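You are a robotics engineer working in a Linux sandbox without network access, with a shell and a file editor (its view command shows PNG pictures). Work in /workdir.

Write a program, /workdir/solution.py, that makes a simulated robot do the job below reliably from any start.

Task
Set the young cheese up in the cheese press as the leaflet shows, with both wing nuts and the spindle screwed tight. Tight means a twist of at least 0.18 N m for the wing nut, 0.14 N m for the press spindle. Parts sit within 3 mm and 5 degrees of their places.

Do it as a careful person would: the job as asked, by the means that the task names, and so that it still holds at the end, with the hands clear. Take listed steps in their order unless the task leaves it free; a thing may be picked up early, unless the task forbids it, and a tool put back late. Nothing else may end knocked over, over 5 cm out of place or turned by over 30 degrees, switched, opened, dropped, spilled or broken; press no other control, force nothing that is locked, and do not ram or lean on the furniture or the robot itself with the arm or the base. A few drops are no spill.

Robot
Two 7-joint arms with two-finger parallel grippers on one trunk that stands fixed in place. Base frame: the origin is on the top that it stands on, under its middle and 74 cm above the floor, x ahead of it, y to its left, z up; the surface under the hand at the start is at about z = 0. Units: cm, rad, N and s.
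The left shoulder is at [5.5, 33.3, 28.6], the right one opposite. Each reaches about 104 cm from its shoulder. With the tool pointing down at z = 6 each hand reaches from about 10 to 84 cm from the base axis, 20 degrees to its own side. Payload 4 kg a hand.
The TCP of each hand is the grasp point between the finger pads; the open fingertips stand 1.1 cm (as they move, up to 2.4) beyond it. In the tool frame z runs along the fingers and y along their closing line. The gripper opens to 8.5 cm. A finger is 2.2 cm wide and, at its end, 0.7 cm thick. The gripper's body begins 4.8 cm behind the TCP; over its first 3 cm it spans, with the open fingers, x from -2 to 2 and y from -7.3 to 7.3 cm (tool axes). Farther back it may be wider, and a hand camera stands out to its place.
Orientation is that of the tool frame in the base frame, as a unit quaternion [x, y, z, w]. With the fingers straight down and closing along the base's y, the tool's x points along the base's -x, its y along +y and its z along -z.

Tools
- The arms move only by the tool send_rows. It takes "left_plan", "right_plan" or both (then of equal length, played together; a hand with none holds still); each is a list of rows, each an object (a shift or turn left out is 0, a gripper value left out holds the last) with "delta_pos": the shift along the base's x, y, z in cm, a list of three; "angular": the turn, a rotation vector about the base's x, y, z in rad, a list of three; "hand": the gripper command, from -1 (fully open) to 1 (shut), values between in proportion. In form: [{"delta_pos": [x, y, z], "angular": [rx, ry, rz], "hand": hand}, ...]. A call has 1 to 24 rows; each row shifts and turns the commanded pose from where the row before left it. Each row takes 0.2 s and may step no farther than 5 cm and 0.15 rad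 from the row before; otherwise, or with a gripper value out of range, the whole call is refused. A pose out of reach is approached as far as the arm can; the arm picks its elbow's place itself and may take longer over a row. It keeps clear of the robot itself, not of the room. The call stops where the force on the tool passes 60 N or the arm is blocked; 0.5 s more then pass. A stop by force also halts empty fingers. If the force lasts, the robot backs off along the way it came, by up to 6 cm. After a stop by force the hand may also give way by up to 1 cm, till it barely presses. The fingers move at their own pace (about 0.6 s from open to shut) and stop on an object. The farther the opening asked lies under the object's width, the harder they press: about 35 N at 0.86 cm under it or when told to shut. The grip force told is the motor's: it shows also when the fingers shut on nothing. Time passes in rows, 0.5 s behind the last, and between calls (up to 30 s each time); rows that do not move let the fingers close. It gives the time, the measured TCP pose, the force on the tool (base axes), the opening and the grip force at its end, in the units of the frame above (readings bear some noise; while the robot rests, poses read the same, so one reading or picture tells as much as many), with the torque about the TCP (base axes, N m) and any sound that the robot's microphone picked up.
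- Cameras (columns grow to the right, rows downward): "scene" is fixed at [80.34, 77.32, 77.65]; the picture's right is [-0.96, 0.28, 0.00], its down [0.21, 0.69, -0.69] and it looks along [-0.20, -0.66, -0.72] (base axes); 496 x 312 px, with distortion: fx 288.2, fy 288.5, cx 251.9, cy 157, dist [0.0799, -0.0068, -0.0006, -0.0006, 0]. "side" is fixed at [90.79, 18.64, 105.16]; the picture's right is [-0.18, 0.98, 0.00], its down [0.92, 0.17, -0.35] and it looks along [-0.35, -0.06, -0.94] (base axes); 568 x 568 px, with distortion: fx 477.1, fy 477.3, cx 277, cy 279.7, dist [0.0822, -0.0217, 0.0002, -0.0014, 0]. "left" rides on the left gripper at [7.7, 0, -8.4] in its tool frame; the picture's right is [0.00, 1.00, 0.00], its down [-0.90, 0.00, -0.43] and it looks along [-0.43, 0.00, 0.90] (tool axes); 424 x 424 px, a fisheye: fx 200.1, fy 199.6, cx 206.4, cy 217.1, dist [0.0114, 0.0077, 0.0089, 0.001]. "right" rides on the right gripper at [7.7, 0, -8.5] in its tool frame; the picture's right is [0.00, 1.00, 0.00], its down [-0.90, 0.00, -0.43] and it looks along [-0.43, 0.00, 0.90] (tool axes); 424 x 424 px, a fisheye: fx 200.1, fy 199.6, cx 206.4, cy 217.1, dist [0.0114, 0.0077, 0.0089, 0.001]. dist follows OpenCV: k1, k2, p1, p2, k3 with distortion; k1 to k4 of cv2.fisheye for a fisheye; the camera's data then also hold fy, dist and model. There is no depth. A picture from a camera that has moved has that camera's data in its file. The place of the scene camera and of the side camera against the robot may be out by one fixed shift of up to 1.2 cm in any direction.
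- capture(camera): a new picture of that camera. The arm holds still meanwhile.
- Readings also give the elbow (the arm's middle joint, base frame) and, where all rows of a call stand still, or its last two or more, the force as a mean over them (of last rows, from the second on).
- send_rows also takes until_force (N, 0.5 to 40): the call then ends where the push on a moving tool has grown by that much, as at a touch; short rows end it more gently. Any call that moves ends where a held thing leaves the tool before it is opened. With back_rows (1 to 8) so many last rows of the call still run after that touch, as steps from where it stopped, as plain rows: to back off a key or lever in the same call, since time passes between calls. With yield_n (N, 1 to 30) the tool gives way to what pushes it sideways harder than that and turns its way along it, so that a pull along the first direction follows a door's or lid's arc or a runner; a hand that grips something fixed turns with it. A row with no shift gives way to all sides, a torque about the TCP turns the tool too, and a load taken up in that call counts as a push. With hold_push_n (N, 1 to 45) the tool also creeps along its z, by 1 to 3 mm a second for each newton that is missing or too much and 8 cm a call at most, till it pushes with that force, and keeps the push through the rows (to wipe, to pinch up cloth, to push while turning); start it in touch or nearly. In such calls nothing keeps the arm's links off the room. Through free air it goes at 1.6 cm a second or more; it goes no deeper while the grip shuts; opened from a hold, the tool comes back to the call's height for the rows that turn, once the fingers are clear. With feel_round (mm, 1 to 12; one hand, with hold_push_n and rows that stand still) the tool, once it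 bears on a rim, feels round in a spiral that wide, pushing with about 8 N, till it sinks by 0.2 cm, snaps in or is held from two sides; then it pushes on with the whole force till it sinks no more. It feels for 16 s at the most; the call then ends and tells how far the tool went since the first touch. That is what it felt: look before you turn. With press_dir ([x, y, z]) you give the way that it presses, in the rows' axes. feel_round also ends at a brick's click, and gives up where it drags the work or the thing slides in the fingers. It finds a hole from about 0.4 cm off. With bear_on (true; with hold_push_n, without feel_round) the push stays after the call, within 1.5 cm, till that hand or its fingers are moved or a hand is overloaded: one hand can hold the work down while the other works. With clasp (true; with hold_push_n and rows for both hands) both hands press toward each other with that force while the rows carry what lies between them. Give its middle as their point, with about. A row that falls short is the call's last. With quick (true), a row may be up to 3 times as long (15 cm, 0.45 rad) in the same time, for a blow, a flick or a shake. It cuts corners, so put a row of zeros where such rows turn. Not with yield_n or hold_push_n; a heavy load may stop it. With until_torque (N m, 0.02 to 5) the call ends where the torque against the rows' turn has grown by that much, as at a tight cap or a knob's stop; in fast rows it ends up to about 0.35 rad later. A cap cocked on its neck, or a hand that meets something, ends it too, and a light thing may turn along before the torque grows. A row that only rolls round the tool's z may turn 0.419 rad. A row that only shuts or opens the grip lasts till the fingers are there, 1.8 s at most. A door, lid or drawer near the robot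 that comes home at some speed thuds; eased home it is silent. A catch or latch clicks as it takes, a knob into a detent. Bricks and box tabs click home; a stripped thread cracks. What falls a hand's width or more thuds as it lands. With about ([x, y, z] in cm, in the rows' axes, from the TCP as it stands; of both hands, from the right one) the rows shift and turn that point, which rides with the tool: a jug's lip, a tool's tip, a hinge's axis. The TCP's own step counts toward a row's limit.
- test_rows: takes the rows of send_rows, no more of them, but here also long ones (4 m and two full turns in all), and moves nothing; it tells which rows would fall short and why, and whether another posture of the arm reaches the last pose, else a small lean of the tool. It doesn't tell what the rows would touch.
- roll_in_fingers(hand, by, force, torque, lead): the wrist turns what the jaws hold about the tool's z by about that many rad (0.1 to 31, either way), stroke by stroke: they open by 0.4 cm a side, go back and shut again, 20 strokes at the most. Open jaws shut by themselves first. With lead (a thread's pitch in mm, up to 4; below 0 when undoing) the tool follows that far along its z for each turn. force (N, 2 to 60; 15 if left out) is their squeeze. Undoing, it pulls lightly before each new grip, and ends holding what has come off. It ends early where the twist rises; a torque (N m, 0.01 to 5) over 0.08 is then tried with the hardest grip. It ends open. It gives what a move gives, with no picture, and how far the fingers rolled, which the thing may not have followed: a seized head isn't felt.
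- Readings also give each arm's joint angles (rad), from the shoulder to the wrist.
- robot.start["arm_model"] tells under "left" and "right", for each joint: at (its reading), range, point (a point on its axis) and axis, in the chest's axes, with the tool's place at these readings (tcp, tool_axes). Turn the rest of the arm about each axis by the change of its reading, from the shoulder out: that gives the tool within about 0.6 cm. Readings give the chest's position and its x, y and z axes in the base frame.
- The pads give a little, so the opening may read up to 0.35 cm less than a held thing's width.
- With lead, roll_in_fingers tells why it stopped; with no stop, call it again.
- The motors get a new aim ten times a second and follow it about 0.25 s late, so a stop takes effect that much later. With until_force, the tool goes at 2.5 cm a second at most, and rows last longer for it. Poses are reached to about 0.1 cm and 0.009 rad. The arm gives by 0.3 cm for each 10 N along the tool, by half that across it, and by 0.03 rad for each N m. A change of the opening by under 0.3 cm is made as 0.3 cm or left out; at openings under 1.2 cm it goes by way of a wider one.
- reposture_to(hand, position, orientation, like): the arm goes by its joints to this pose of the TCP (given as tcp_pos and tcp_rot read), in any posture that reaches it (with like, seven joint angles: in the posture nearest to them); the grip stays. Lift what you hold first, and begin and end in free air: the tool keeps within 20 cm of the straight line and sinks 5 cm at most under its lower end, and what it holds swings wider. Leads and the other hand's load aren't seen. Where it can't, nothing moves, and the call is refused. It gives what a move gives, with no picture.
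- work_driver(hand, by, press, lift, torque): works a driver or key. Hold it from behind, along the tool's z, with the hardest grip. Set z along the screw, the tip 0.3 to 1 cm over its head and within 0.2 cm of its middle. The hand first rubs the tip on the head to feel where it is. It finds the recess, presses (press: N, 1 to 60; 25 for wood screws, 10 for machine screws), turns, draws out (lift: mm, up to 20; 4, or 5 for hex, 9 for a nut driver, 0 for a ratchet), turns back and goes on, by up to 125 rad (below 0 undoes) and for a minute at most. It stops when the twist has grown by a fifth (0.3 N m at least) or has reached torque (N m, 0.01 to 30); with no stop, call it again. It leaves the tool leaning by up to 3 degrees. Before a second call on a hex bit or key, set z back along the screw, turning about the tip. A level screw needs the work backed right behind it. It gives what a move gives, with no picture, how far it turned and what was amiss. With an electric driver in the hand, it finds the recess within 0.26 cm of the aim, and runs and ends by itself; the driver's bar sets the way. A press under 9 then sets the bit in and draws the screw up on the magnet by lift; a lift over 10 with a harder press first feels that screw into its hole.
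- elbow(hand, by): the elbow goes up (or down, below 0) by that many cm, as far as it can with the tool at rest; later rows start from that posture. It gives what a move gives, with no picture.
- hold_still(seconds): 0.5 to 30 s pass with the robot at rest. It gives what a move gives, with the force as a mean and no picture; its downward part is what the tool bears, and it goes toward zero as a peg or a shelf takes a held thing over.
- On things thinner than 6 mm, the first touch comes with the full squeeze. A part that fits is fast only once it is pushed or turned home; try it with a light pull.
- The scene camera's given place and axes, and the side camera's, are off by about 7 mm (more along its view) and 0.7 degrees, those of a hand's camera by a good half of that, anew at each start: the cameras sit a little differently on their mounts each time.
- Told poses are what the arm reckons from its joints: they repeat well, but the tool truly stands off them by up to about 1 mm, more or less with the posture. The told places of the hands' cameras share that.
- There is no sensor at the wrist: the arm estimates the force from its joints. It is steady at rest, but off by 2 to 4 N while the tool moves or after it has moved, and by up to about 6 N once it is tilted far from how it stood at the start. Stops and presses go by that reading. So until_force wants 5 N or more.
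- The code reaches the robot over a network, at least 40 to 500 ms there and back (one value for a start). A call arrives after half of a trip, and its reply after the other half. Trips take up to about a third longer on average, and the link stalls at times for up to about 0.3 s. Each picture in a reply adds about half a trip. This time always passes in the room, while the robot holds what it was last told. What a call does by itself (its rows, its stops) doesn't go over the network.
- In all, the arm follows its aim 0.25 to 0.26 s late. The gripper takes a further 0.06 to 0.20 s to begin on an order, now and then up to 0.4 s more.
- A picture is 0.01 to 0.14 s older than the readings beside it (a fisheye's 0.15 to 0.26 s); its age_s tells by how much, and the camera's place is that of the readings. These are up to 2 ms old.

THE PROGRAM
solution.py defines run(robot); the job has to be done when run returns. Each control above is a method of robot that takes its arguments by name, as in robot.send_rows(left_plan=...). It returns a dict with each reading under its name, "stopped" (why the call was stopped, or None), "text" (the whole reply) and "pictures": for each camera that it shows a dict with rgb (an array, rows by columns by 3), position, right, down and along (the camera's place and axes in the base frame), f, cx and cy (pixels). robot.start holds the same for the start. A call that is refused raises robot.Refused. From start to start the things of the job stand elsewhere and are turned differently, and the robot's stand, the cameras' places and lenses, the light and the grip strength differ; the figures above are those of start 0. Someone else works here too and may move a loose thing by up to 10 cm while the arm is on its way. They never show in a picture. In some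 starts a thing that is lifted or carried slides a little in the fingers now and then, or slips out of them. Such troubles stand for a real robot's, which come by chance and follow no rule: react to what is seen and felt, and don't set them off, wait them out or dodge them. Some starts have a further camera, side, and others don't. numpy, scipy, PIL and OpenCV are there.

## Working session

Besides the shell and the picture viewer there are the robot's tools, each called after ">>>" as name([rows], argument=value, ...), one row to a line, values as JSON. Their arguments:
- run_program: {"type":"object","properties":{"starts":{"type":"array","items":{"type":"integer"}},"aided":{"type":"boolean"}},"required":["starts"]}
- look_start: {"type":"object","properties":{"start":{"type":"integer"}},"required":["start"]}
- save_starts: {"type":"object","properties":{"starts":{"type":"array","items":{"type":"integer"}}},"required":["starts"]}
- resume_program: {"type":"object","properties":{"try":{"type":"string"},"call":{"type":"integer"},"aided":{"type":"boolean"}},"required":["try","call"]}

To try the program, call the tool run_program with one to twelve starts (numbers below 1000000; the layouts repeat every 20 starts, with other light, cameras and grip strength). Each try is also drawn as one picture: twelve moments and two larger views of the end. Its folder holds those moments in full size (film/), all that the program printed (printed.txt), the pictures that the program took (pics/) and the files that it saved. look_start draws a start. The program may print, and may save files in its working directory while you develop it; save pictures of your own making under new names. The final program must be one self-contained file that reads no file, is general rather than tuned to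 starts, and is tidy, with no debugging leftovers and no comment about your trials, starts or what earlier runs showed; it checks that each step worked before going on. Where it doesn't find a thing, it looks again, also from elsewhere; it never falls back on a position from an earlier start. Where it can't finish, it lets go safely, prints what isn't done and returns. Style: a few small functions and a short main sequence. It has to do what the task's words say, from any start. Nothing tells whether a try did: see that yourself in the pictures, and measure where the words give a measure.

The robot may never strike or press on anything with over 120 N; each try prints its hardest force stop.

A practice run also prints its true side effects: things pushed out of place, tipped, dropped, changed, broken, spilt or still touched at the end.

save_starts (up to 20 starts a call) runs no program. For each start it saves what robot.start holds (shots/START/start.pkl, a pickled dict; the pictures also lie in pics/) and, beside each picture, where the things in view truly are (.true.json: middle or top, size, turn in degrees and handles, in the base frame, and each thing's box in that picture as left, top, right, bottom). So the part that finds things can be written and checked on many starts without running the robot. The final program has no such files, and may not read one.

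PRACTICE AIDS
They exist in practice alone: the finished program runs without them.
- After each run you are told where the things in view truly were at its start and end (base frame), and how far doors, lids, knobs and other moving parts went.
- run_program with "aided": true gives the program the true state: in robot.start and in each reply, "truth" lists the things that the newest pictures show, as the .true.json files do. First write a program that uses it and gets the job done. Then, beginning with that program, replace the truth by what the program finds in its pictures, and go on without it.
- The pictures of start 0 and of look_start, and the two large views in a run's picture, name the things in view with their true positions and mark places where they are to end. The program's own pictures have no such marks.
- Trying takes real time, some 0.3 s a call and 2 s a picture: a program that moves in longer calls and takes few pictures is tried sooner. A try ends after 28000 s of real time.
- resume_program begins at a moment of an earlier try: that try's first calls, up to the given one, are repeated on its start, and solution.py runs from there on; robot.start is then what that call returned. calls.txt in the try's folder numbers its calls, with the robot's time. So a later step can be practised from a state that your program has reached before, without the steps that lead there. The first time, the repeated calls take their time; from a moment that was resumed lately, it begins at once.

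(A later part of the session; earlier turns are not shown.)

View /workdir/tmp/p1.png

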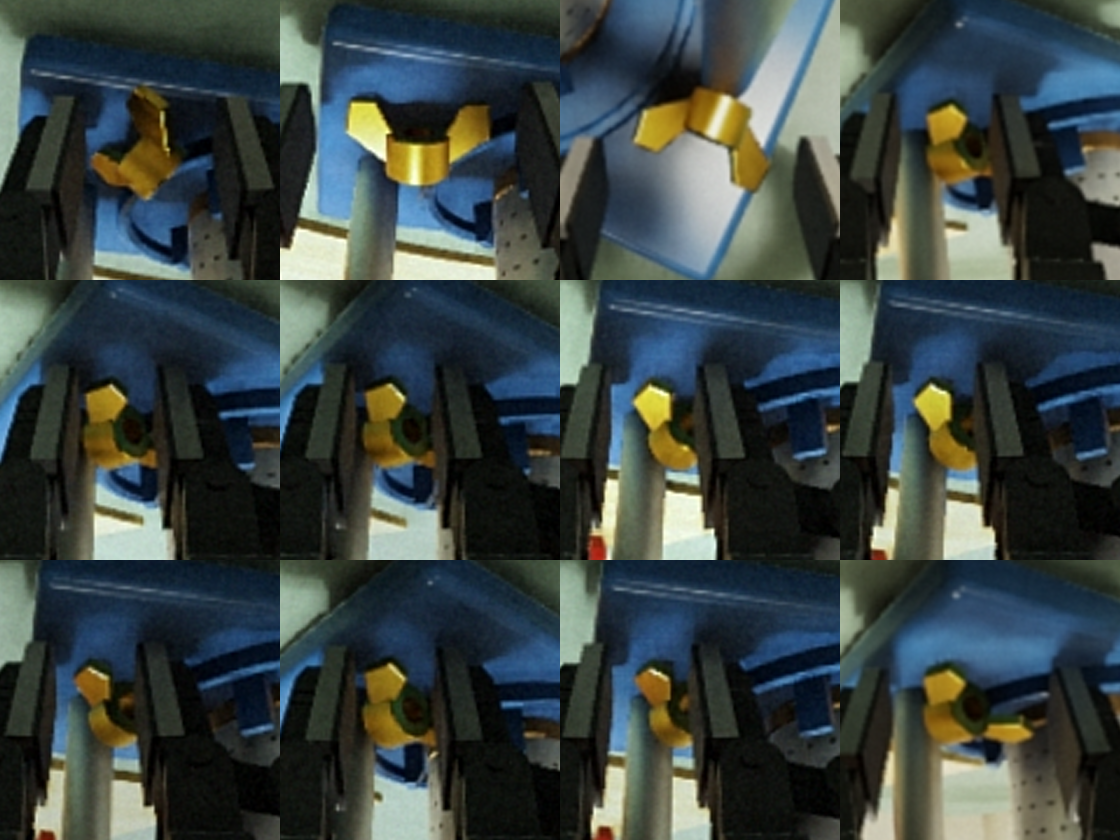

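```bash
cd /workdir; wc -l src/*.py; ls runs | tail -30
```

```text
  158 src/1_geometry.py
  106 src/2_things.py
  215 src/3_vision.py
  172 src/4_hand.py
  224 src/5_finding.py
  277 src/6_handling.py
   79 src/7_job.py
 1231 total
024_start13
024_start14
024_start16
024_start17
024_start18
024_start6
024_start7
024_start8
024_start9
025_start12
025_start16
025_start18
025_start40
025_start41
025_start43
025_start44
025_start48
025_start57
025_start9
026_start40
027_start60
027_start61
027_start62
027_start63
027_start65
027_start66
027_start70
027_start71
027_start74
027_start79
```

```bash
cd /workdir; cat src/1_geometry.py src/2_things.py
```

```text
"""Sets the young cheese up in the cheese press, as the leaflet shows.

Things are found by laying the outlines of their shapes on the edges in the hand cameras' pictures.
Lengths are in cm and a pose is a 4 x 4 matrix. A thing's own frame has its origin in the middle of
its underside, and its z along the axis that ends up vertical.
"""
from contextlib import suppress
from copy import copy
from dataclasses import dataclass
from itertools import product

import cv2
import numpy as np
from numpy.lib.stride_tricks import sliding_window_view
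from numpy.linalg import inv, norm
from scipy.ndimage import gaussian_filter, maximum_filter, minimum_filter
from scipy.spatial import ConvexHull, KDTree
from scipy.spatial.transform import Rotation

X, Y, Z = np.eye(3)


class Failure(Exception):
    """The job cannot be finished."""


class Setback(Failure):
    """A step did not work out, and may be tried again."""


# ---------------------------------------------------------------- geometry

def pose(place=(0, 0, 0), spin=(0, 0, 0)):
    """The pose of a place and a rotation vector."""
    at = np.eye(4)
    at[:3, :3], at[:3, 3] = cv2.Rodrigues(np.asarray(spin, float))[0], place
    return at


def spin_of(at):
    return Rotation.from_matrix(at[:3, :3]).as_rotvec()


def apply(at, points):
    return points @ at[:3, :3].T + at[:3, 3]


def unit(v):
    return v / (norm(v, axis=-1, keepdims=True) + 1e-12)


def wrap(angle, period=2 * np.pi):
    return (angle + period / 2) % period - period / 2


def heading(v):
    return np.arctan2(v[1], v[0])


def swing(a, b):
    """The shortest rotation vector that turns direction a into direction b."""
    return unit(np.cross(a, b)) * np.arctan2(norm(np.cross(a, b)), a @ b)


def tilt(at):
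    return np.degrees(np.arccos(np.clip(at[2, 2], -1, 1)))


def turned(at, pivot, spin):
    return pose(pivot, spin) @ pose(-pivot) @ at


def aimed(place, z, x):
    """The pose at place whose z lies along z, and whose x lies as near to x as it can."""
    at, y = pose(place), unit(np.cross(z, x))
    at[:3, :3] = np.column_stack([np.cross(y, unit(z)), y, unit(z)])
    return at


def downward(place, yaw):
    """A tool pose with the fingers straight down and the camera toward yaw."""
    return pose(place, yaw * Z) @ pose(spin=np.pi * X)


def box(xs, ys, zs):
    return np.array(list(product(xs, ys, zs)), float)


def lathe(*profile, x=0, sides=32):
    """The corners of a turned piece, from the (radius, height) pairs of its profile."""
    a = (np.arange(sides) + 0.5) * 2 * np.pi / sides
    return np.vstack([np.c_[x + r * np.cos(a), r * np.sin(a), np.full(sides, z)] for r, z in profile])


def around(piece, count, first=0):
    return [apply(pose(spin=(first + 2 * np.pi * k / count) * Z), piece) for k in range(count)]


def hull_edges(piece, step):
    """Rows of point, tangent, the normals of the two faces, length and sharpness, along all edges."""
    hull = ConvexHull(piece)
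    normals = hull.equations[:, :3]
    for i, k in np.ndindex(hull.neighbors.shape):
        j = hull.neighbors[i, k]
        bend = normals[i] @ normals[j]
        if j > i and bend < 0.9999:
            a, b = piece[np.delete(hull.simplices[i], k)]
            n = max(1, round(norm(b - a) / step))
            for t in (np.arange(n) + 0.5) / n:
                yield [*(a + t * (b - a)), *unit(b - a), *normals[i], *normals[j], norm(b - a) / n, bend < 0.9]


def rim_edges(x, radius, z, up, step):
    """The same rows for the rim of a hole in a face that looks up (1) or down (-1)."""
    n = round(2 * np.pi * radius / step)
    for a in np.arange(n) * 2 * np.pi / n:
        c, s = np.cos(a), np.sin(a)
        yield [x + radius * c, radius * s, z, -s, c, 0, 0, 0, up, 0, 0, up, 2 * np.pi * radius / n, True]


class Solid:
    """Convex pieces that block the view."""

    def __init__(self, pieces):
        faces = [np.unique(ConvexHull(piece).equations.round(5), axis=0) for piece in pieces]
        self.planes, self.firsts = np.vstack(faces).astype(np.float32), np.cumsum([0] + [len(f) for f in faces[:-1]])

    def hides(self, points, eye):
        """For each point, whether the line from it to eye passes through a piece."""
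        heights = self.planes[:, :3] @ np.vstack([points, eye]).T.astype(np.float32) + self.planes[:, 3:] + 0.02
        falls = heights[:, :-1] - heights[:, -1:] + 1e-7
        cuts = heights[:, :-1] / falls
        enter = np.maximum.reduceat(np.where(falls > 0, cuts, 0), self.firsts)
        leave = np.minimum.reduceat(np.where(falls < 0, cuts, 1), self.firsts)
        return (enter < leave).any(0)


class Shape(Solid):
    """Convex pieces and the rims of holes, with points along their edges and over their faces."""

    def __init__(self, pieces, rims=(), step=0.2, walls=None):
        super().__init__(walls or pieces)
        rows = [row for piece in pieces for row in hull_edges(piece, step)]
        rows += [row for rim in rims for row in rim_edges(*rim, step)]
        self.points, self.tangents, *self.faces, rest = np.hsplit(np.array(rows, float), [3, 6, 9, 12])
        self.lengths, self.sharp = rest[:, 0], rest[:, 1] > 0
        self.corners = np.vstack(pieces)
        mix = np.random.default_rng(0).dirichlet
        inside = [mix(np.full(len(p), 2 / len(p)), int(ConvexHull(p).area)) @ p for p in pieces]
        self.cloud = np.vstack([self.corners, self.points[::5], *inside])
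        self.middle = np.vstack(inside)[:, 2].mean() * Z
        self.radius = norm(self.corners - self.middle, axis=1).max()

    def outline(self, eye):
        """The indices of the edge points that show from eye."""
        front, back = [((eye - self.points) * normals).sum(1) > 0 for normals in self.faces]
        shown = np.flatnonzero((front != back) | (front & self.sharp))
        return shown[~self.hides(self.points[shown], eye)]


# ---------------------------------------------------------------- the things

@dataclass(eq=False)
class Thing:
    name: str
    shape: Shape
    sure: float  # the agreement with a picture's edges from which on it counts as seen
    colour: tuple = None  # logs of red over green, green over blue and brightness, against the table's
    spread: tuple = None  # how far each of those may be off
    patch: float = 0  # about half the radius of the patch that has this colour
    period: float = 0  # the turn about its axis after which it looks the same; 0 if it is round
    rests: tuple = ((0, 0),)  # the ways it may lie: degrees by which it is tipped, and rolled about its axis
    level: float = 2  # the height over the table at which its colour is looked for
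    at: np.ndarray = None

    @property
    def middle(self):
        return apply(self.at, self.shape.middle)

    @property
    def underside(self):
        return apply(self.at, self.shape.corners)[:, 2].min()


@dataclass(eq=False)
class Part(Thing):
    grip: tuple = None  # held along its axis: the fingertips' height on it, and its width there
    pinch: tuple = ((), 0)  # held from the side: the heights that the fingers' middle may have, and its width
    squeeze: float = 9  # how far under its width the fingers are told to go
    guide: Thing = None  # what it goes into or onto
    seat: tuple = None  # its place in the press: along the line of the posts, and up
    entry: float = 0  # the height of its underside where it starts to go in
    tips_above: float = 0  # how low the fingertips may go with it
    lead: float = 0  # the pitch of its thread, which takes TURNS turns
    stroke: tuple = None  # to screw it down: the turn of one stroke, and the fingers' opening in it
    tight: bool = False
    fitted: bool = False


def wing_nut(side):
    wing = np.array([(x, y, z) for x, z in ((.8, .28), (2, 1.17), (2, 2.1), (1.2, 2.1), (.8, 1.3)) for y in (-.18, .18)])
    shape = Shape([lathe((.9, 0), (.9, 1.2), sides=24), *around(wing, 2)], [(0, .4, 1.2, 1), (0, .4, 0, -1)], 0.12)
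    rests = (0, 0), (20, 0), (20, 90), (48, 90), (90, 0), (128, 0), (180, 0)
    return Part('wing nut', shape, .42, (.3, 1.05, -.35), (.25, .5, .7), .8, np.pi, rests,
                grip=(.35, 1.8), pinch=([1.6], 4), guide=PRESS, seat=(7 * side, 13.8), entry=15,
                lead=.125, stroke=(np.pi, 2.1))


TURNS = 6
ANY_WAY = (0, 0), (15, 0), (90, 0)
POSTS = [lathe(*profile, x=x, sides=20) for x in (-7, 7)
         for profile in (((.71, 1.8), (.71, 12.2)), ((.39, 12.2), (.39, 14.93), (.33, 15)))]
PEGS = around(box((3.03, 3.76), (-.46, .46), (1.8, 3.4)), 4, np.pi / 4)
STAVES = around(np.array([(r, r * y, z) for r in (2.5, 2.8) for y in (-.2, .2) for z in (0, 5.58)]), 16)
SHEET = np.array([(x, y, z) for x, z in ((9.6, 0), (9.4, 0), (-9.4, 26.5), (-9.6, 26.5)) for y in (-21, 21)])
BAR = [box((-7, 7), (-1.1, 1.1), (0, 1.6)), lathe((1.6, 0), (1.6, 1.6)), *around(lathe((1.4, 0), (1.4, 1.6), x=7), 2)]
KNOB = lathe((1.2, 5.86), (2.5, 6.22), (2.5, 7.42), (2, 7.78), sides=8)

PRESS = Thing('press', Shape([box((-9.2, 9.2), (-6, 6), (.2, 1.5)), *POSTS, *PEGS], [(0, 5.21, 2.24, 1)], 0.3),
              .45, (-.35, -.37, -.5), (.2, .2, .6), 4, np.pi)
LEAFLET = Thing('leaflet', Shape([SHEET], step=1), .4)
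HOLDER = Thing('holder', Shape([lathe((.95, .8), (.95, 3.8))], [(0, .5, 3.8, 1)], 0.12),
               .45, (.25, .7, -.7), (.2, .4, .6), .7, level=3)
DISC = Part('draining disc', Shape([lathe((2.9, 0), (2.9, .8))]),
            .81, (.16, .27, -.05), (.08, .15, .3), 1.5, rests=ANY_WAY[:2],
            grip=(.05, 5.8), pinch=([.4], 5.8), squeeze=.35, guide=PRESS, seat=(0, 1.8), entry=3.4, tips_above=3.45)
MOULD = Part('mould', Shape([lathe((2.9, 0), (2.9, 5.6))], [(0, 2.52, 5.6, 1), (0, 2.52, 0, -1)], walls=STAVES),
             .72, (.08, -.06, -.15), (.05, .06, .4), 1.5, rests=ANY_WAY, level=3.5,
             grip=(3.2, 5.8), pinch=([2.2], 5.8), squeeze=.35, guide=PRESS, seat=(0, 2.6), entry=3.4)
CHEESE = Part('cheese', Shape([lathe((2.15, 0), (2.4, .25), (2.4, 4.15), (2.15, 4.4))]),
              .81, (.09, .4, 0), (.06, .25, .3), 1.4, rests=ANY_WAY, level=3.5,
              grip=(3, 4.8), pinch=([1.8], 4.8), squeeze=.25, guide=MOULD, seat=(0, 2.6), entry=8.2, tips_above=8.5)
FOLLOWER = Part('follower', Shape([lathe((2.45, 0), (2.45, 1.2)), lathe((1.17, 1.2), (1.17, 3.9))], [(0, .8, 3.9, 1)]),
                .62, (.25, .65, -.2), (.12, .3, .4), 1.3, rests=(*ANY_WAY[:2], (115, 0), (180, 0)),
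                grip=(1.8, 2.35), pinch=([.6], 4.9), guide=MOULD, seat=(0, 7), entry=8.2)
CROSSBAR = Part('crossbar', Shape(BAR, [(-7, .45, 1.6, 1), (0, .55, 1.6, 1), (7, .45, 1.6, 1)]),
                .52, (.66, .7, -.8), (.12, .25, .4), 2.4, np.pi,
                grip=(.3, 3.2), guide=PRESS, seat=(0, 12.2), entry=15)
NUTS = wing_nut(-1), wing_nut(1)
SPINDLE = Part('spindle', Shape([KNOB, lathe((.39, 0), (.39, 5.86), sides=20)], step=0.15),
               .54, (1.1, .1, -1.1), (.35, .3, .7), 1.4, np.pi / 4, ((0, 0), (73, 0), (90, 0), (90, 22.5), (180, 0)), 3.5,
               grip=(5.9, 4.62), pinch=([3.8, 2.9, 2, 4.4], .85), guide=CROSSBAR, seat=(0, 10.45), entry=13.8,
               lead=.15, stroke=(.75 * np.pi, 4.45))
PARTS = DISC, MOULD, CHEESE, FOLLOWER, CROSSBAR, *NUTS, SPINDLE
THINGS = PRESS, LEAFLET, CROSSBAR, DISC, CHEESE, FOLLOWER, SPINDLE, MOULD, *NUTS  # the easiest to tell first


def reach_of_tips(width):
    """How far the fingertips stand beyond the TCP at this opening."""
    return np.sqrt(5.715 ** 2 - (width / 2 - 0.5) ** 2) - 3.2


def gripper_boxes(width):
    """The gripper as boxes in the tool frame: lowest and highest corners; the camera comes last."""
    tip, half, span = reach_of_tips(width), width / 2, 6.6 + 0.11 * width
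    return np.array([[[-1.1, half, -1], [1.1, half + 0.75, tip]], [[-1.1, -half - 0.75, -1], [1.1, -half, tip]],
                     [[-1.1, half, -3], [1.1, half + 1.4, tip - 0.6]], [[-1.1, -half - 1.4, -3], [1.1, -half, tip - 0.6]],
                     [[-2, half, -5], [2, half + 3.2, tip - 3.7]], [[-2, -half - 3.2, -5], [2, -half, tip - 3.7]],
                     [[-2, -span, -10], [2, span, -4.5]], [[-5.6, -3.8, -16], [3.8, 3.8, -8.3]],
                     [[-4.6, -4.6, -35], [8.3, 4.6, -15]], [[3.8, -1.7, -12], [10, 1.7, -8.2]]])


PAD_SIDE = [(1.11, -2.68)] + [(.55 + .56 * np.cos(a), .52 + .56 * np.sin(a)) for a in np.linspace(0, np.pi / 2, 5)]
OPEN_PADS = Shape(around(np.array([(s * x, y, z) for x, z in PAD_SIDE for s in (-1, 1) for y in (4.31, 4.95)]), 2), step=0.12)
```

```bash
cd /workdir; cat src/4_hand.py src/5_finding.py
```

```text
# ---------------------------------------------------------------- the hands

PLAY = 1.4  # by how much the fingers open wider than what they are to take
SNAGS = []  # points of other things that have turned out to be in the fingers' way


def obstacles(but):
    return np.vstack([GRID[0, 0], *SNAGS] + [apply(thing.at, thing.shape.cloud) for thing in others(but)])


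def let_fall(part):
    """Takes a lost part to have come down on what is below it."""
    points = obstacles(part)
    part.at[2, 3] -= part.underside - points[norm((points - part.middle)[:, :2], axis=1) < 3.2, 2].max(initial=0)


def headroom(start, end, but):
    """The height above which the way from start to end is clear."""
    points, way = obstacles(but), (end - start)[:2]
    offsets = points[:, :2] - start[:2]
    along = np.clip(offsets @ way / (way @ way + 1e-6), 0, 1)
    return points[norm(offsets - along[:, None] * way, axis=1) < 11, 2].max(initial=8.5) + 1.5


def clearance(tool, opening, points):
    """The least gap between the gripper and the points, or the boards, as it comes in to a pose."""
    boxes = gripper_boxes(opening)
    near = apply(inv(tool), points[norm(points - tool[:3, 3], axis=1) < 35])
    local = np.vstack([near + back * Z for back in (0, 4, 8)] + [99 * Z])[:, None]
    gaps = np.maximum(boxes[:, 0] - local, local - boxes[:, 1]).clip(0)
    return min(norm(gaps, axis=2).min(), min(apply(tool, box(*b.T))[:, 2].min() for b in boxes[4:]) - 1)


class Hand:
    """An arm with its gripper and camera, and the part that it holds."""

    def __init__(self, robot, side):
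        self.robot, self.side, self.outward = robot, side, 1 if side == 'left' else -1
        self.mount, self.tint = np.eye(4), np.zeros(3)  # the camera's error of place, and its colour cast
        self.part, self.hold = None, None  # hold is the part's pose in the tool frame
        self.shoulder, self.berth = np.array([6, 33.3 * self.outward, 28.6]), downward([46, 40 * self.outward, 30], 0)
        self.note(robot.start)

    def note(self, reply):
        place, turn, self.width, torque, joints = (reply[f'{self.side}_{key}'] for key in
                                                   ('tcp_pos', 'tcp_rot', 'grip_width', 'wrist_torque', 'joint angles'))
        self.tool = pose(place, Rotation.from_quat(turn).as_rotvec())
        self.twist, self.elbow_out = torque[2], abs(joints[2]) > 1.05
        if self.part:
            self.part.at = self.tool @ self.hold

    def send(self, rows, **options):
        """Plays the rows, and tells whether what the options ask for ended them."""
        for first in range(0, len(rows), 24):
            try:
                reply = self.robot.send_rows(**{self.side + '_plan': rows[first:first + 24]}, **options)
            except self.robot.Refused as refusal:
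                raise Setback(refusal) from None
            self.note(reply)
            stopped = reply['stopped']
            if stopped and self.part and 'left the tool' in stopped:
                lost, self.part = self.part, None
                let_fall(lost)
                raise Setback(f'the {lost.name} slipped out of the fingers')
            if stopped and not options:
                raise Setback(stopped)
            if stopped:
                return True
        return False

    def ahead(self, place):
        """The yaw at which the wrist is in the middle of its range."""
        return heading(place - self.shoulder)

    def split(self, tool):
        """A tool pose as seven numbers: its place, its lean, and its yaw counted from ahead."""
        lean = swing(-Z, tool[:3, 2])
        return np.r_[tool[:3, 3], lean, wrap(heading((pose(spin=-lean) @ tool)[:, 0]) - self.ahead(tool[:3, 3]))]

    def move(self, target, step=4.5, **options):
        """Goes straight to a pose, easing in and out, with rows no longer than step."""
        start = self.split(self.tool)
        way = self.split(target) - start
        count = int(1.5 * max(norm(way[:3]) / step, (norm(way[3:6]) + abs(way[6]) + norm(way[:2]) / 30) / 0.145)) + 1
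        s = np.linspace(0, 1, count + 1)
        poses = [pose(q[:3], q[3:6]) @ downward(0 * Z, q[6] + self.ahead(q[:3]))
                 for q in start + np.outer(s * s * (3 - 2 * s), way)]
        touched = self.send([row(b[:3, 3] - a[:3, 3], spin_of(b @ inv(a))) for a, b in zip(poses, poses[1:])] + [{}], **options)
        if not touched and norm((self.tool - target)[:3, 3]) > 1:
            raise Setback(f'the {self.side} arm fell short of {target[:3, 3].round()}')
        return touched

    def settle(self, target):
        """Comes down to a pose, anew if need be, till it is as true above it as the arm can make it."""
        self.move(target, 1)
        for _ in range(3):
            if norm((self.tool - target)[:2, 3]) > 0.035:
                self.move(pose(0.6 * Z) @ target, 1)
                self.move(target, 1)
        dev('settle', self.tool[:3, 3] - target[:3, 3], spin_of(self.tool @ inv(target)) * 57)  #dev

    def hang(self, tool):
        """How far the gripper or its load reaches below the TCP at this pose."""
        corners = [box(*b.T) for b in gripper_boxes(self.width)]
        load = [apply(self.hold, self.part.shape.corners)] if self.part else []
        return -(np.vstack(corners + load) @ tool[2, :3]).min()

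    def reaches(self, tool, utmost=71):
        """Whether the wrist is neither too near the shoulder at this pose, nor too far from it."""
        return 26.5 < norm(apply(tool, -31 * Z) - self.shoulder) < utmost

    def above(self, tool, other=None):
        """The pose, lifted clear of all that stands near it or on the way to the other, and leaned into reach."""
        other = tool if other is None else other
        level = headroom(other[:3, 3], tool[:3, 3], self.part) + max(self.hang(other), self.hang(tool))
        tool = pose(max(level - tool[2, 3], 0) * Z) @ tool
        lean = swing(tool[:3, 2], tool[:3, 3] - self.shoulder)
        leaned = [turned(tool, tool[:3, 3], share * lean) for share in sorted(np.arange(-30, 30) / 50, key=abs)]
        return next(filter(self.reaches, leaned), tool)

    def travel(self, target):
        """Goes up, across and down to a pose."""
        for waypoint in self.above(self.tool, target), self.above(target, self.tool), target:
            if not np.allclose(waypoint, self.tool, atol=0.15):
                self.move(waypoint)

    def untwist(self):
        """Goes to its berth with the elbow up and the wrist in the middle of its range."""
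        self.send([row((30 - self.tool[2, 3]) / 12 * Z)] * 12)
        for ahead in 0, 6, -4:
            with suppress(self.robot.Refused):
                return self.note(self.robot.reposture_to(
                    hand=self.side, position=list(self.berth[:3, 3] + ahead * X), orientation=[1, 0, 0, 0],
                    like=[0, .25, 0, 1.6, 0, 1.29, 0]))
        raise Failure(f'the {self.side} arm cannot take its working posture')

    def fingers(self, opening):
        self.send(finger_rows(opening))

    def close_on(self, part, width, doubt=0.55):
        asked = max(width - part.squeeze, 0)
        self.fingers(asked)
        dev('closed', part.name, self.width)  #dev
        if self.width < asked + 0.08 or abs(self.width - width) > doubt:
            raise Setback(f'the fingers read {self.width} cm on the {part.name}')
        self.part, self.hold = part, inv(self.tool) @ part.at

    def let_go(self):
        """Opens the fingers a little and draws them back."""
        self.part = None
        self.fingers(self.width + 1)
        self.move(self.tool @ pose(-6 * Z), 1.5)

    def look(self):
        self.note(self.robot.hold_still(seconds=0.5))
        picture = self.robot.capture(camera=self.side)['pictures'][self.side]
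        return View(self, picture, [(Solid([box(*b.T) for b in gripper_boxes(self.width)[:-1]]), self.tool)])

    def look_down(self, place, turn, back=0):
        """A view from above a place, with the camera turned from ahead and the hand drawn back from it."""
        self.travel(self.above(downward(place, self.ahead(place) + turn) @ pose(-back * X)))
        return self.look()


def row(shift=(0, 0, 0), spin=(0, 0, 0)):
    return {'delta_pos': [float(v) for v in shift], 'angular': [float(v) for v in spin]}


def finger_rows(opening):
    return [{'hand': float(np.clip(1 - opening / 4.25, -1, 1))}, {}]


# ---------------------------------------------------------------- finding things

def others(but):
    return [thing for thing in THINGS if thing.at is not None and thing is not but]


def blockers(but, place):
    """The things that may hide one that is at this place."""
    return [(t.shape, t.at) for t in others(but) if norm((t.middle - place)[:2]) < t.shape.radius + but.shape.radius + 3]


def table_maps(views, height):
    return np.array([table_map(view, height, [(LEAFLET.shape, LEAFLET.at)] * (LEAFLET.at is not None)) for view in views])


def free_cells(but):
    """The grid's cells on the table where no other thing is known to be."""
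    taken = np.zeros(GRID.shape[:2], np.uint8)
    for thing in others(but):
        if thing is not PRESS:
            cells = (apply(thing.at, thing.shape.corners) - GRID[0, 0])[:, :2] / GRID_STEP
            cv2.fillConvexPoly(taken, cv2.convexHull(cells.astype(np.int32)), 1)
    return TABLE & (maximum_filter(taken, 7) == 0)


def places_for(thing, views):
    """Where to look for a thing: first at its last place, then where its colour shows."""
    if thing.at is not None:
        yield np.r_[thing.middle[:2], max(thing.underside - 0.8, 0)]
    yield from spots(thing, table_maps(views, thing.level), free_cells(thing))[:8]


def sight(thing, views, ruled_out=()):
    """The first sure pose of a thing, else the best fair one that isn't ruled out, else None; and its agreement."""
    best = None, 0.7 * thing.sure
    for spot in places_for(thing, views):
        showing = [view for view in views if view.shows(spot[None] + 2 * Z)[0]]
        if len(showing) < min(2, len(views)):
            continue
        nearest = sorted(showing, key=lambda view: norm(view.camera[:3, 3] - spot))[:4]
        at, fit = locate(thing, spot, nearest, blockers(thing, spot))
        dev('  guess', thing.name, at[:3, 3], round(tilt(at)), round(fit, 2))  #dev
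        if fit >= thing.sure:
            return at, fit
        if fit > best[1] and all(norm(apply(at, thing.shape.middle) - place) > 3 for place in ruled_out):
            best = at, fit
    return best


def recheck(thing, views, slack):
    """A thing's pose and agreement, supposing that it has hardly moved."""
    hiding = blockers(thing, thing.middle)
    at = refine(thing.shape, thing.at, views, slack, blockers=hiding)
    fit = agreement(thing.shape, at, views, hiding)[0]
    dev('  recheck', thing.name, at[:3, 3] - thing.at[:3, 3], round(tilt(at), 1), round(fit, 2))  #dev
    return at, fit


def follow_press(views, height=8):
    """Brings the pose of the press, and of all that is fitted in it, up to date; it is truest at the given height."""
    at, fit = recheck(PRESS, views, (.5, .5, 0, .004, .004, .05))
    at = turned(at, apply(at, height * Z), swing(at[:3, 2], Z))
    if fit < PRESS.sure:
        at, fit = sight(PRESS, views)
    if fit < PRESS.sure:
        raise Setback('the press is not where it was')
    if at[:3, 0] @ PRESS.at[:3, 0] < 0:
        at = at @ pose(spin=np.pi * Z)
    for part in PARTS:
        if part.fitted:
            part.at = at @ inv(PRESS.at) @ part.at
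    PRESS.at = at


def survey(hands, attempt):
    """Views of the whole table, from other places at each attempt."""
    views = []
    for hand, other in hands, hands[::-1]:
        other.travel(other.berth)
        hand.fingers(8.5)
        x, wide = ((50, 0), (60, 6), (43, -6))[attempt % 3]
        own = [hand.look_down(np.array([x, (y + wide) * hand.outward, 26]), turn)
               for y, turn in ((42, -1), (42, 1), (18, 1), (18, -1))]
        hand.tint = hand.tint + table_tint(own)
        hand.travel(hand.berth)
        views += own
    TABLE[table_top(table_maps(views, 2)) & (GRID[..., 0] > 20)] = True
    return views


def calibrate(hand):
    """Finds how the camera sits on the hand, from views of the press and of the hand's own pads."""
    shots = []
    for turn, height, back in (1.4, 26, 0), (0, 28, 5), (-1.4, 26, 0), (-.7, 19, 2), (.7, 19, 2):
        view = hand.look_down(PRESS.at[:3, 3] + height * Z, turn, back)
        shots.append((view, copy(view), hand.tool))
        shots[-1][1].blockers = []
    hand.travel(hand.berth)
    at, moved, hand.mount = PRESS.at, np.zeros(12), np.eye(4)
    for stage, reach in enumerate((5, 4, 3, 2, 3, 2, 1.5, 1, 1)):
        rows = [misfits(view, PRESS.shape, at, reach) for view, _, _ in shots]
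        if stage > 3:
            rows += [misfits(bare, OPEN_PADS, tool, reach) * np.repeat([0, 1], [6, 8]) for _, bare, tool in shots]
        step = best_step(np.vstack(rows), [1, 1, 0, 0, 0, .1] + [.5] * 3 + [.01] * 3, moved, reach)
        at, moved, hand.mount = nudged(PRESS.shape, at, step), moved + step, hand.mount @ pose(step[6:9], step[9:])
    views = [view for view, _, _ in shots]
    dev('mount', hand.side, hand.mount[:3, 3], spin_of(hand.mount) * 57, at[:3, 3], round(agreement(PRESS.shape, at, views)[0], 2))  #dev
    if agreement(PRESS.shape, at, views)[0] < 0.6:
        raise Setback(f'the views of the {hand.side} camera do not agree on the press')
    PRESS.at = at
    return views[:3]


def find_leaflet(views):
    """The pose of the leaflet behind the press, or None: first the line of its foot, then its place along that."""
    def evidence(at):
        return agreement(LEAFLET.shape, at, views)[1]

    starts = product(np.arange(10, PRESS.at[0, 3] - 12, 2), np.arange(-.3, .31, .1))
    feet = [refine(LEAFLET.shape, pose([x, PRESS.at[1, 3], 0], yaw * Z), views[::2], (2, 0, 0, 0, 0, .1), reaches=(5, 3, 2, 1))
            for x, yaw in starts]
    at = max((at @ pose(y * Y) for at in sorted(feet, key=evidence)[-2:] for y in np.arange(-20, 20, 0.4)), key=evidence)
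    at = refine(LEAFLET.shape, at, views, (1, 1, 0, 0, 0, .1))
    dev('leaflet', at[:3, 3], heading(at[:, 0]) * 57, *agreement(LEAFLET.shape, at, views))  #dev
    return at if agreement(LEAFLET.shape, at, views)[0] >= LEAFLET.sure else None


def take_stock(views, ruled_out=()):
    """Finds the rough poses of all parts that are still loose."""
    loose = [thing for thing in THINGS if isinstance(thing, Part) and not thing.fitted]
    for part in loose:
        part.at = None
    for part in loose:
        part.at = sight(part, views, ruled_out)[0]
    HOLDER.at = sight(HOLDER, views)[0]


def get_bearings(hands):
    """Finds the press, the cameras' true places, the leaflet and the parts."""
    for attempt in range(4):
        try:
            views = survey(hands, attempt)
            PRESS.at = sight(PRESS, views)[0]
            if PRESS.at is None:
                raise Setback('the press is not to be seen')
            views += calibrate(hands[0]) + calibrate(hands[1])
            LEAFLET.at = find_leaflet(views)
            if LEAFLET.at is None and attempt == 0:
                raise Setback('the leaflet is not to be seen')
            return take_stock(views)
        except Setback as setback:
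            print('Looking again:', setback)
    raise Failure('the press was not found')


def note_holder(part, views):
    """Counts the spindle's holder among the snags, if it stands near the part."""
    found = [locate(HOLDER, part.middle * [1, 1, 0] + shift, views, [(part.shape, part.at)]) for shift in box((-3, 3), (-3, 3), [0])]
    at, fit = max(found, key=lambda f: f[1])
    if fit >= HOLDER.sure:
        dev('holder', at[:3, 3] - part.middle, fit)  #dev
        SNAGS.append(apply(at, HOLDER.shape.cloud))


def hand_for(hands, place):
    """The hand that is to work at a place; the other one makes room."""
    side = place[1] - PRESS.at[1, 3]
    hand, other = sorted(hands, key=lambda h: -h.outward * side if abs(side) > 9 else norm(h.tool[:3, 3] - place))
    other.travel(other.berth)
    if hand.elbow_out:
        hand.travel(hand.berth)
        with suppress(Failure):
            hand.untwist()
    return hand


def seat_of(part, height=None):
    """The pose of a part's place in the press; if a height is given, with its underside there."""
    seat = PRESS.at @ pose([part.seat[0], 0, part.seat[1] if height is None else height])
    if part.guide is not PRESS:
        seat[:2, 3] = part.guide.middle[:2]
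    return seat


def sight_in_press(part, views):
    """The pose and agreement of a part, supposing that it is in its place or on its thread."""
    seat, steps = seat_of(part), np.arange(-2, 3) / 10
    family = [seat @ pose(spin=yaw * Z) for yaw in np.arange(0, part.period + 0.01, 0.12)]
    shifts = box(steps, steps, np.arange(0, TURNS * part.lead + 0.1, 0.1))
    at, fit = search(part.shape, [family], views, shifts, 0.1, (.3, .3, .3, .1, .1, .3), blockers=blockers(part, seat[:3, 3]))
    dev('  in press', part.name, (at - seat)[:3, 3], round(tilt(at), 1), round(fit, 2))  #dev
    return at, fit


def find(hands, part):
    """Looks at a part from close by till its pose is sure; returns the hand and its views."""
    ruled_out, surveys = [], 0
    for _ in range(8):
        if part.at is None and surveys == 3:
            break
        if part.at is None:
            surveys += 1
            views = survey(hands, surveys)
            follow_press(views)
            take_stock(views, ruled_out)
            continue
        place = part.middle
        hand = hand_for(hands, place)
        hand.fingers(8.5)
        turns = (-2, 0, 2) if hand.split(hand.tool)[6] < 0 else (2, 0, -2)
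        views = [hand.look_down(place + 7 * Z, turn) for turn in turns]
        if norm((place - PRESS.at[:3, 3])[:2]) < 8:
            follow_press(views)
            at, fit = sight_in_press(part, views)
            if fit >= part.sure:
                part.at = at
                return hand, views
        ruled_out.append(place)
        part.at, fit = sight(part, views, ruled_out)
        if fit >= part.sure and norm((part.middle - place)[:2]) < 3:
            return hand, views
    raise Failure(f'the {part.name} was not found')
```

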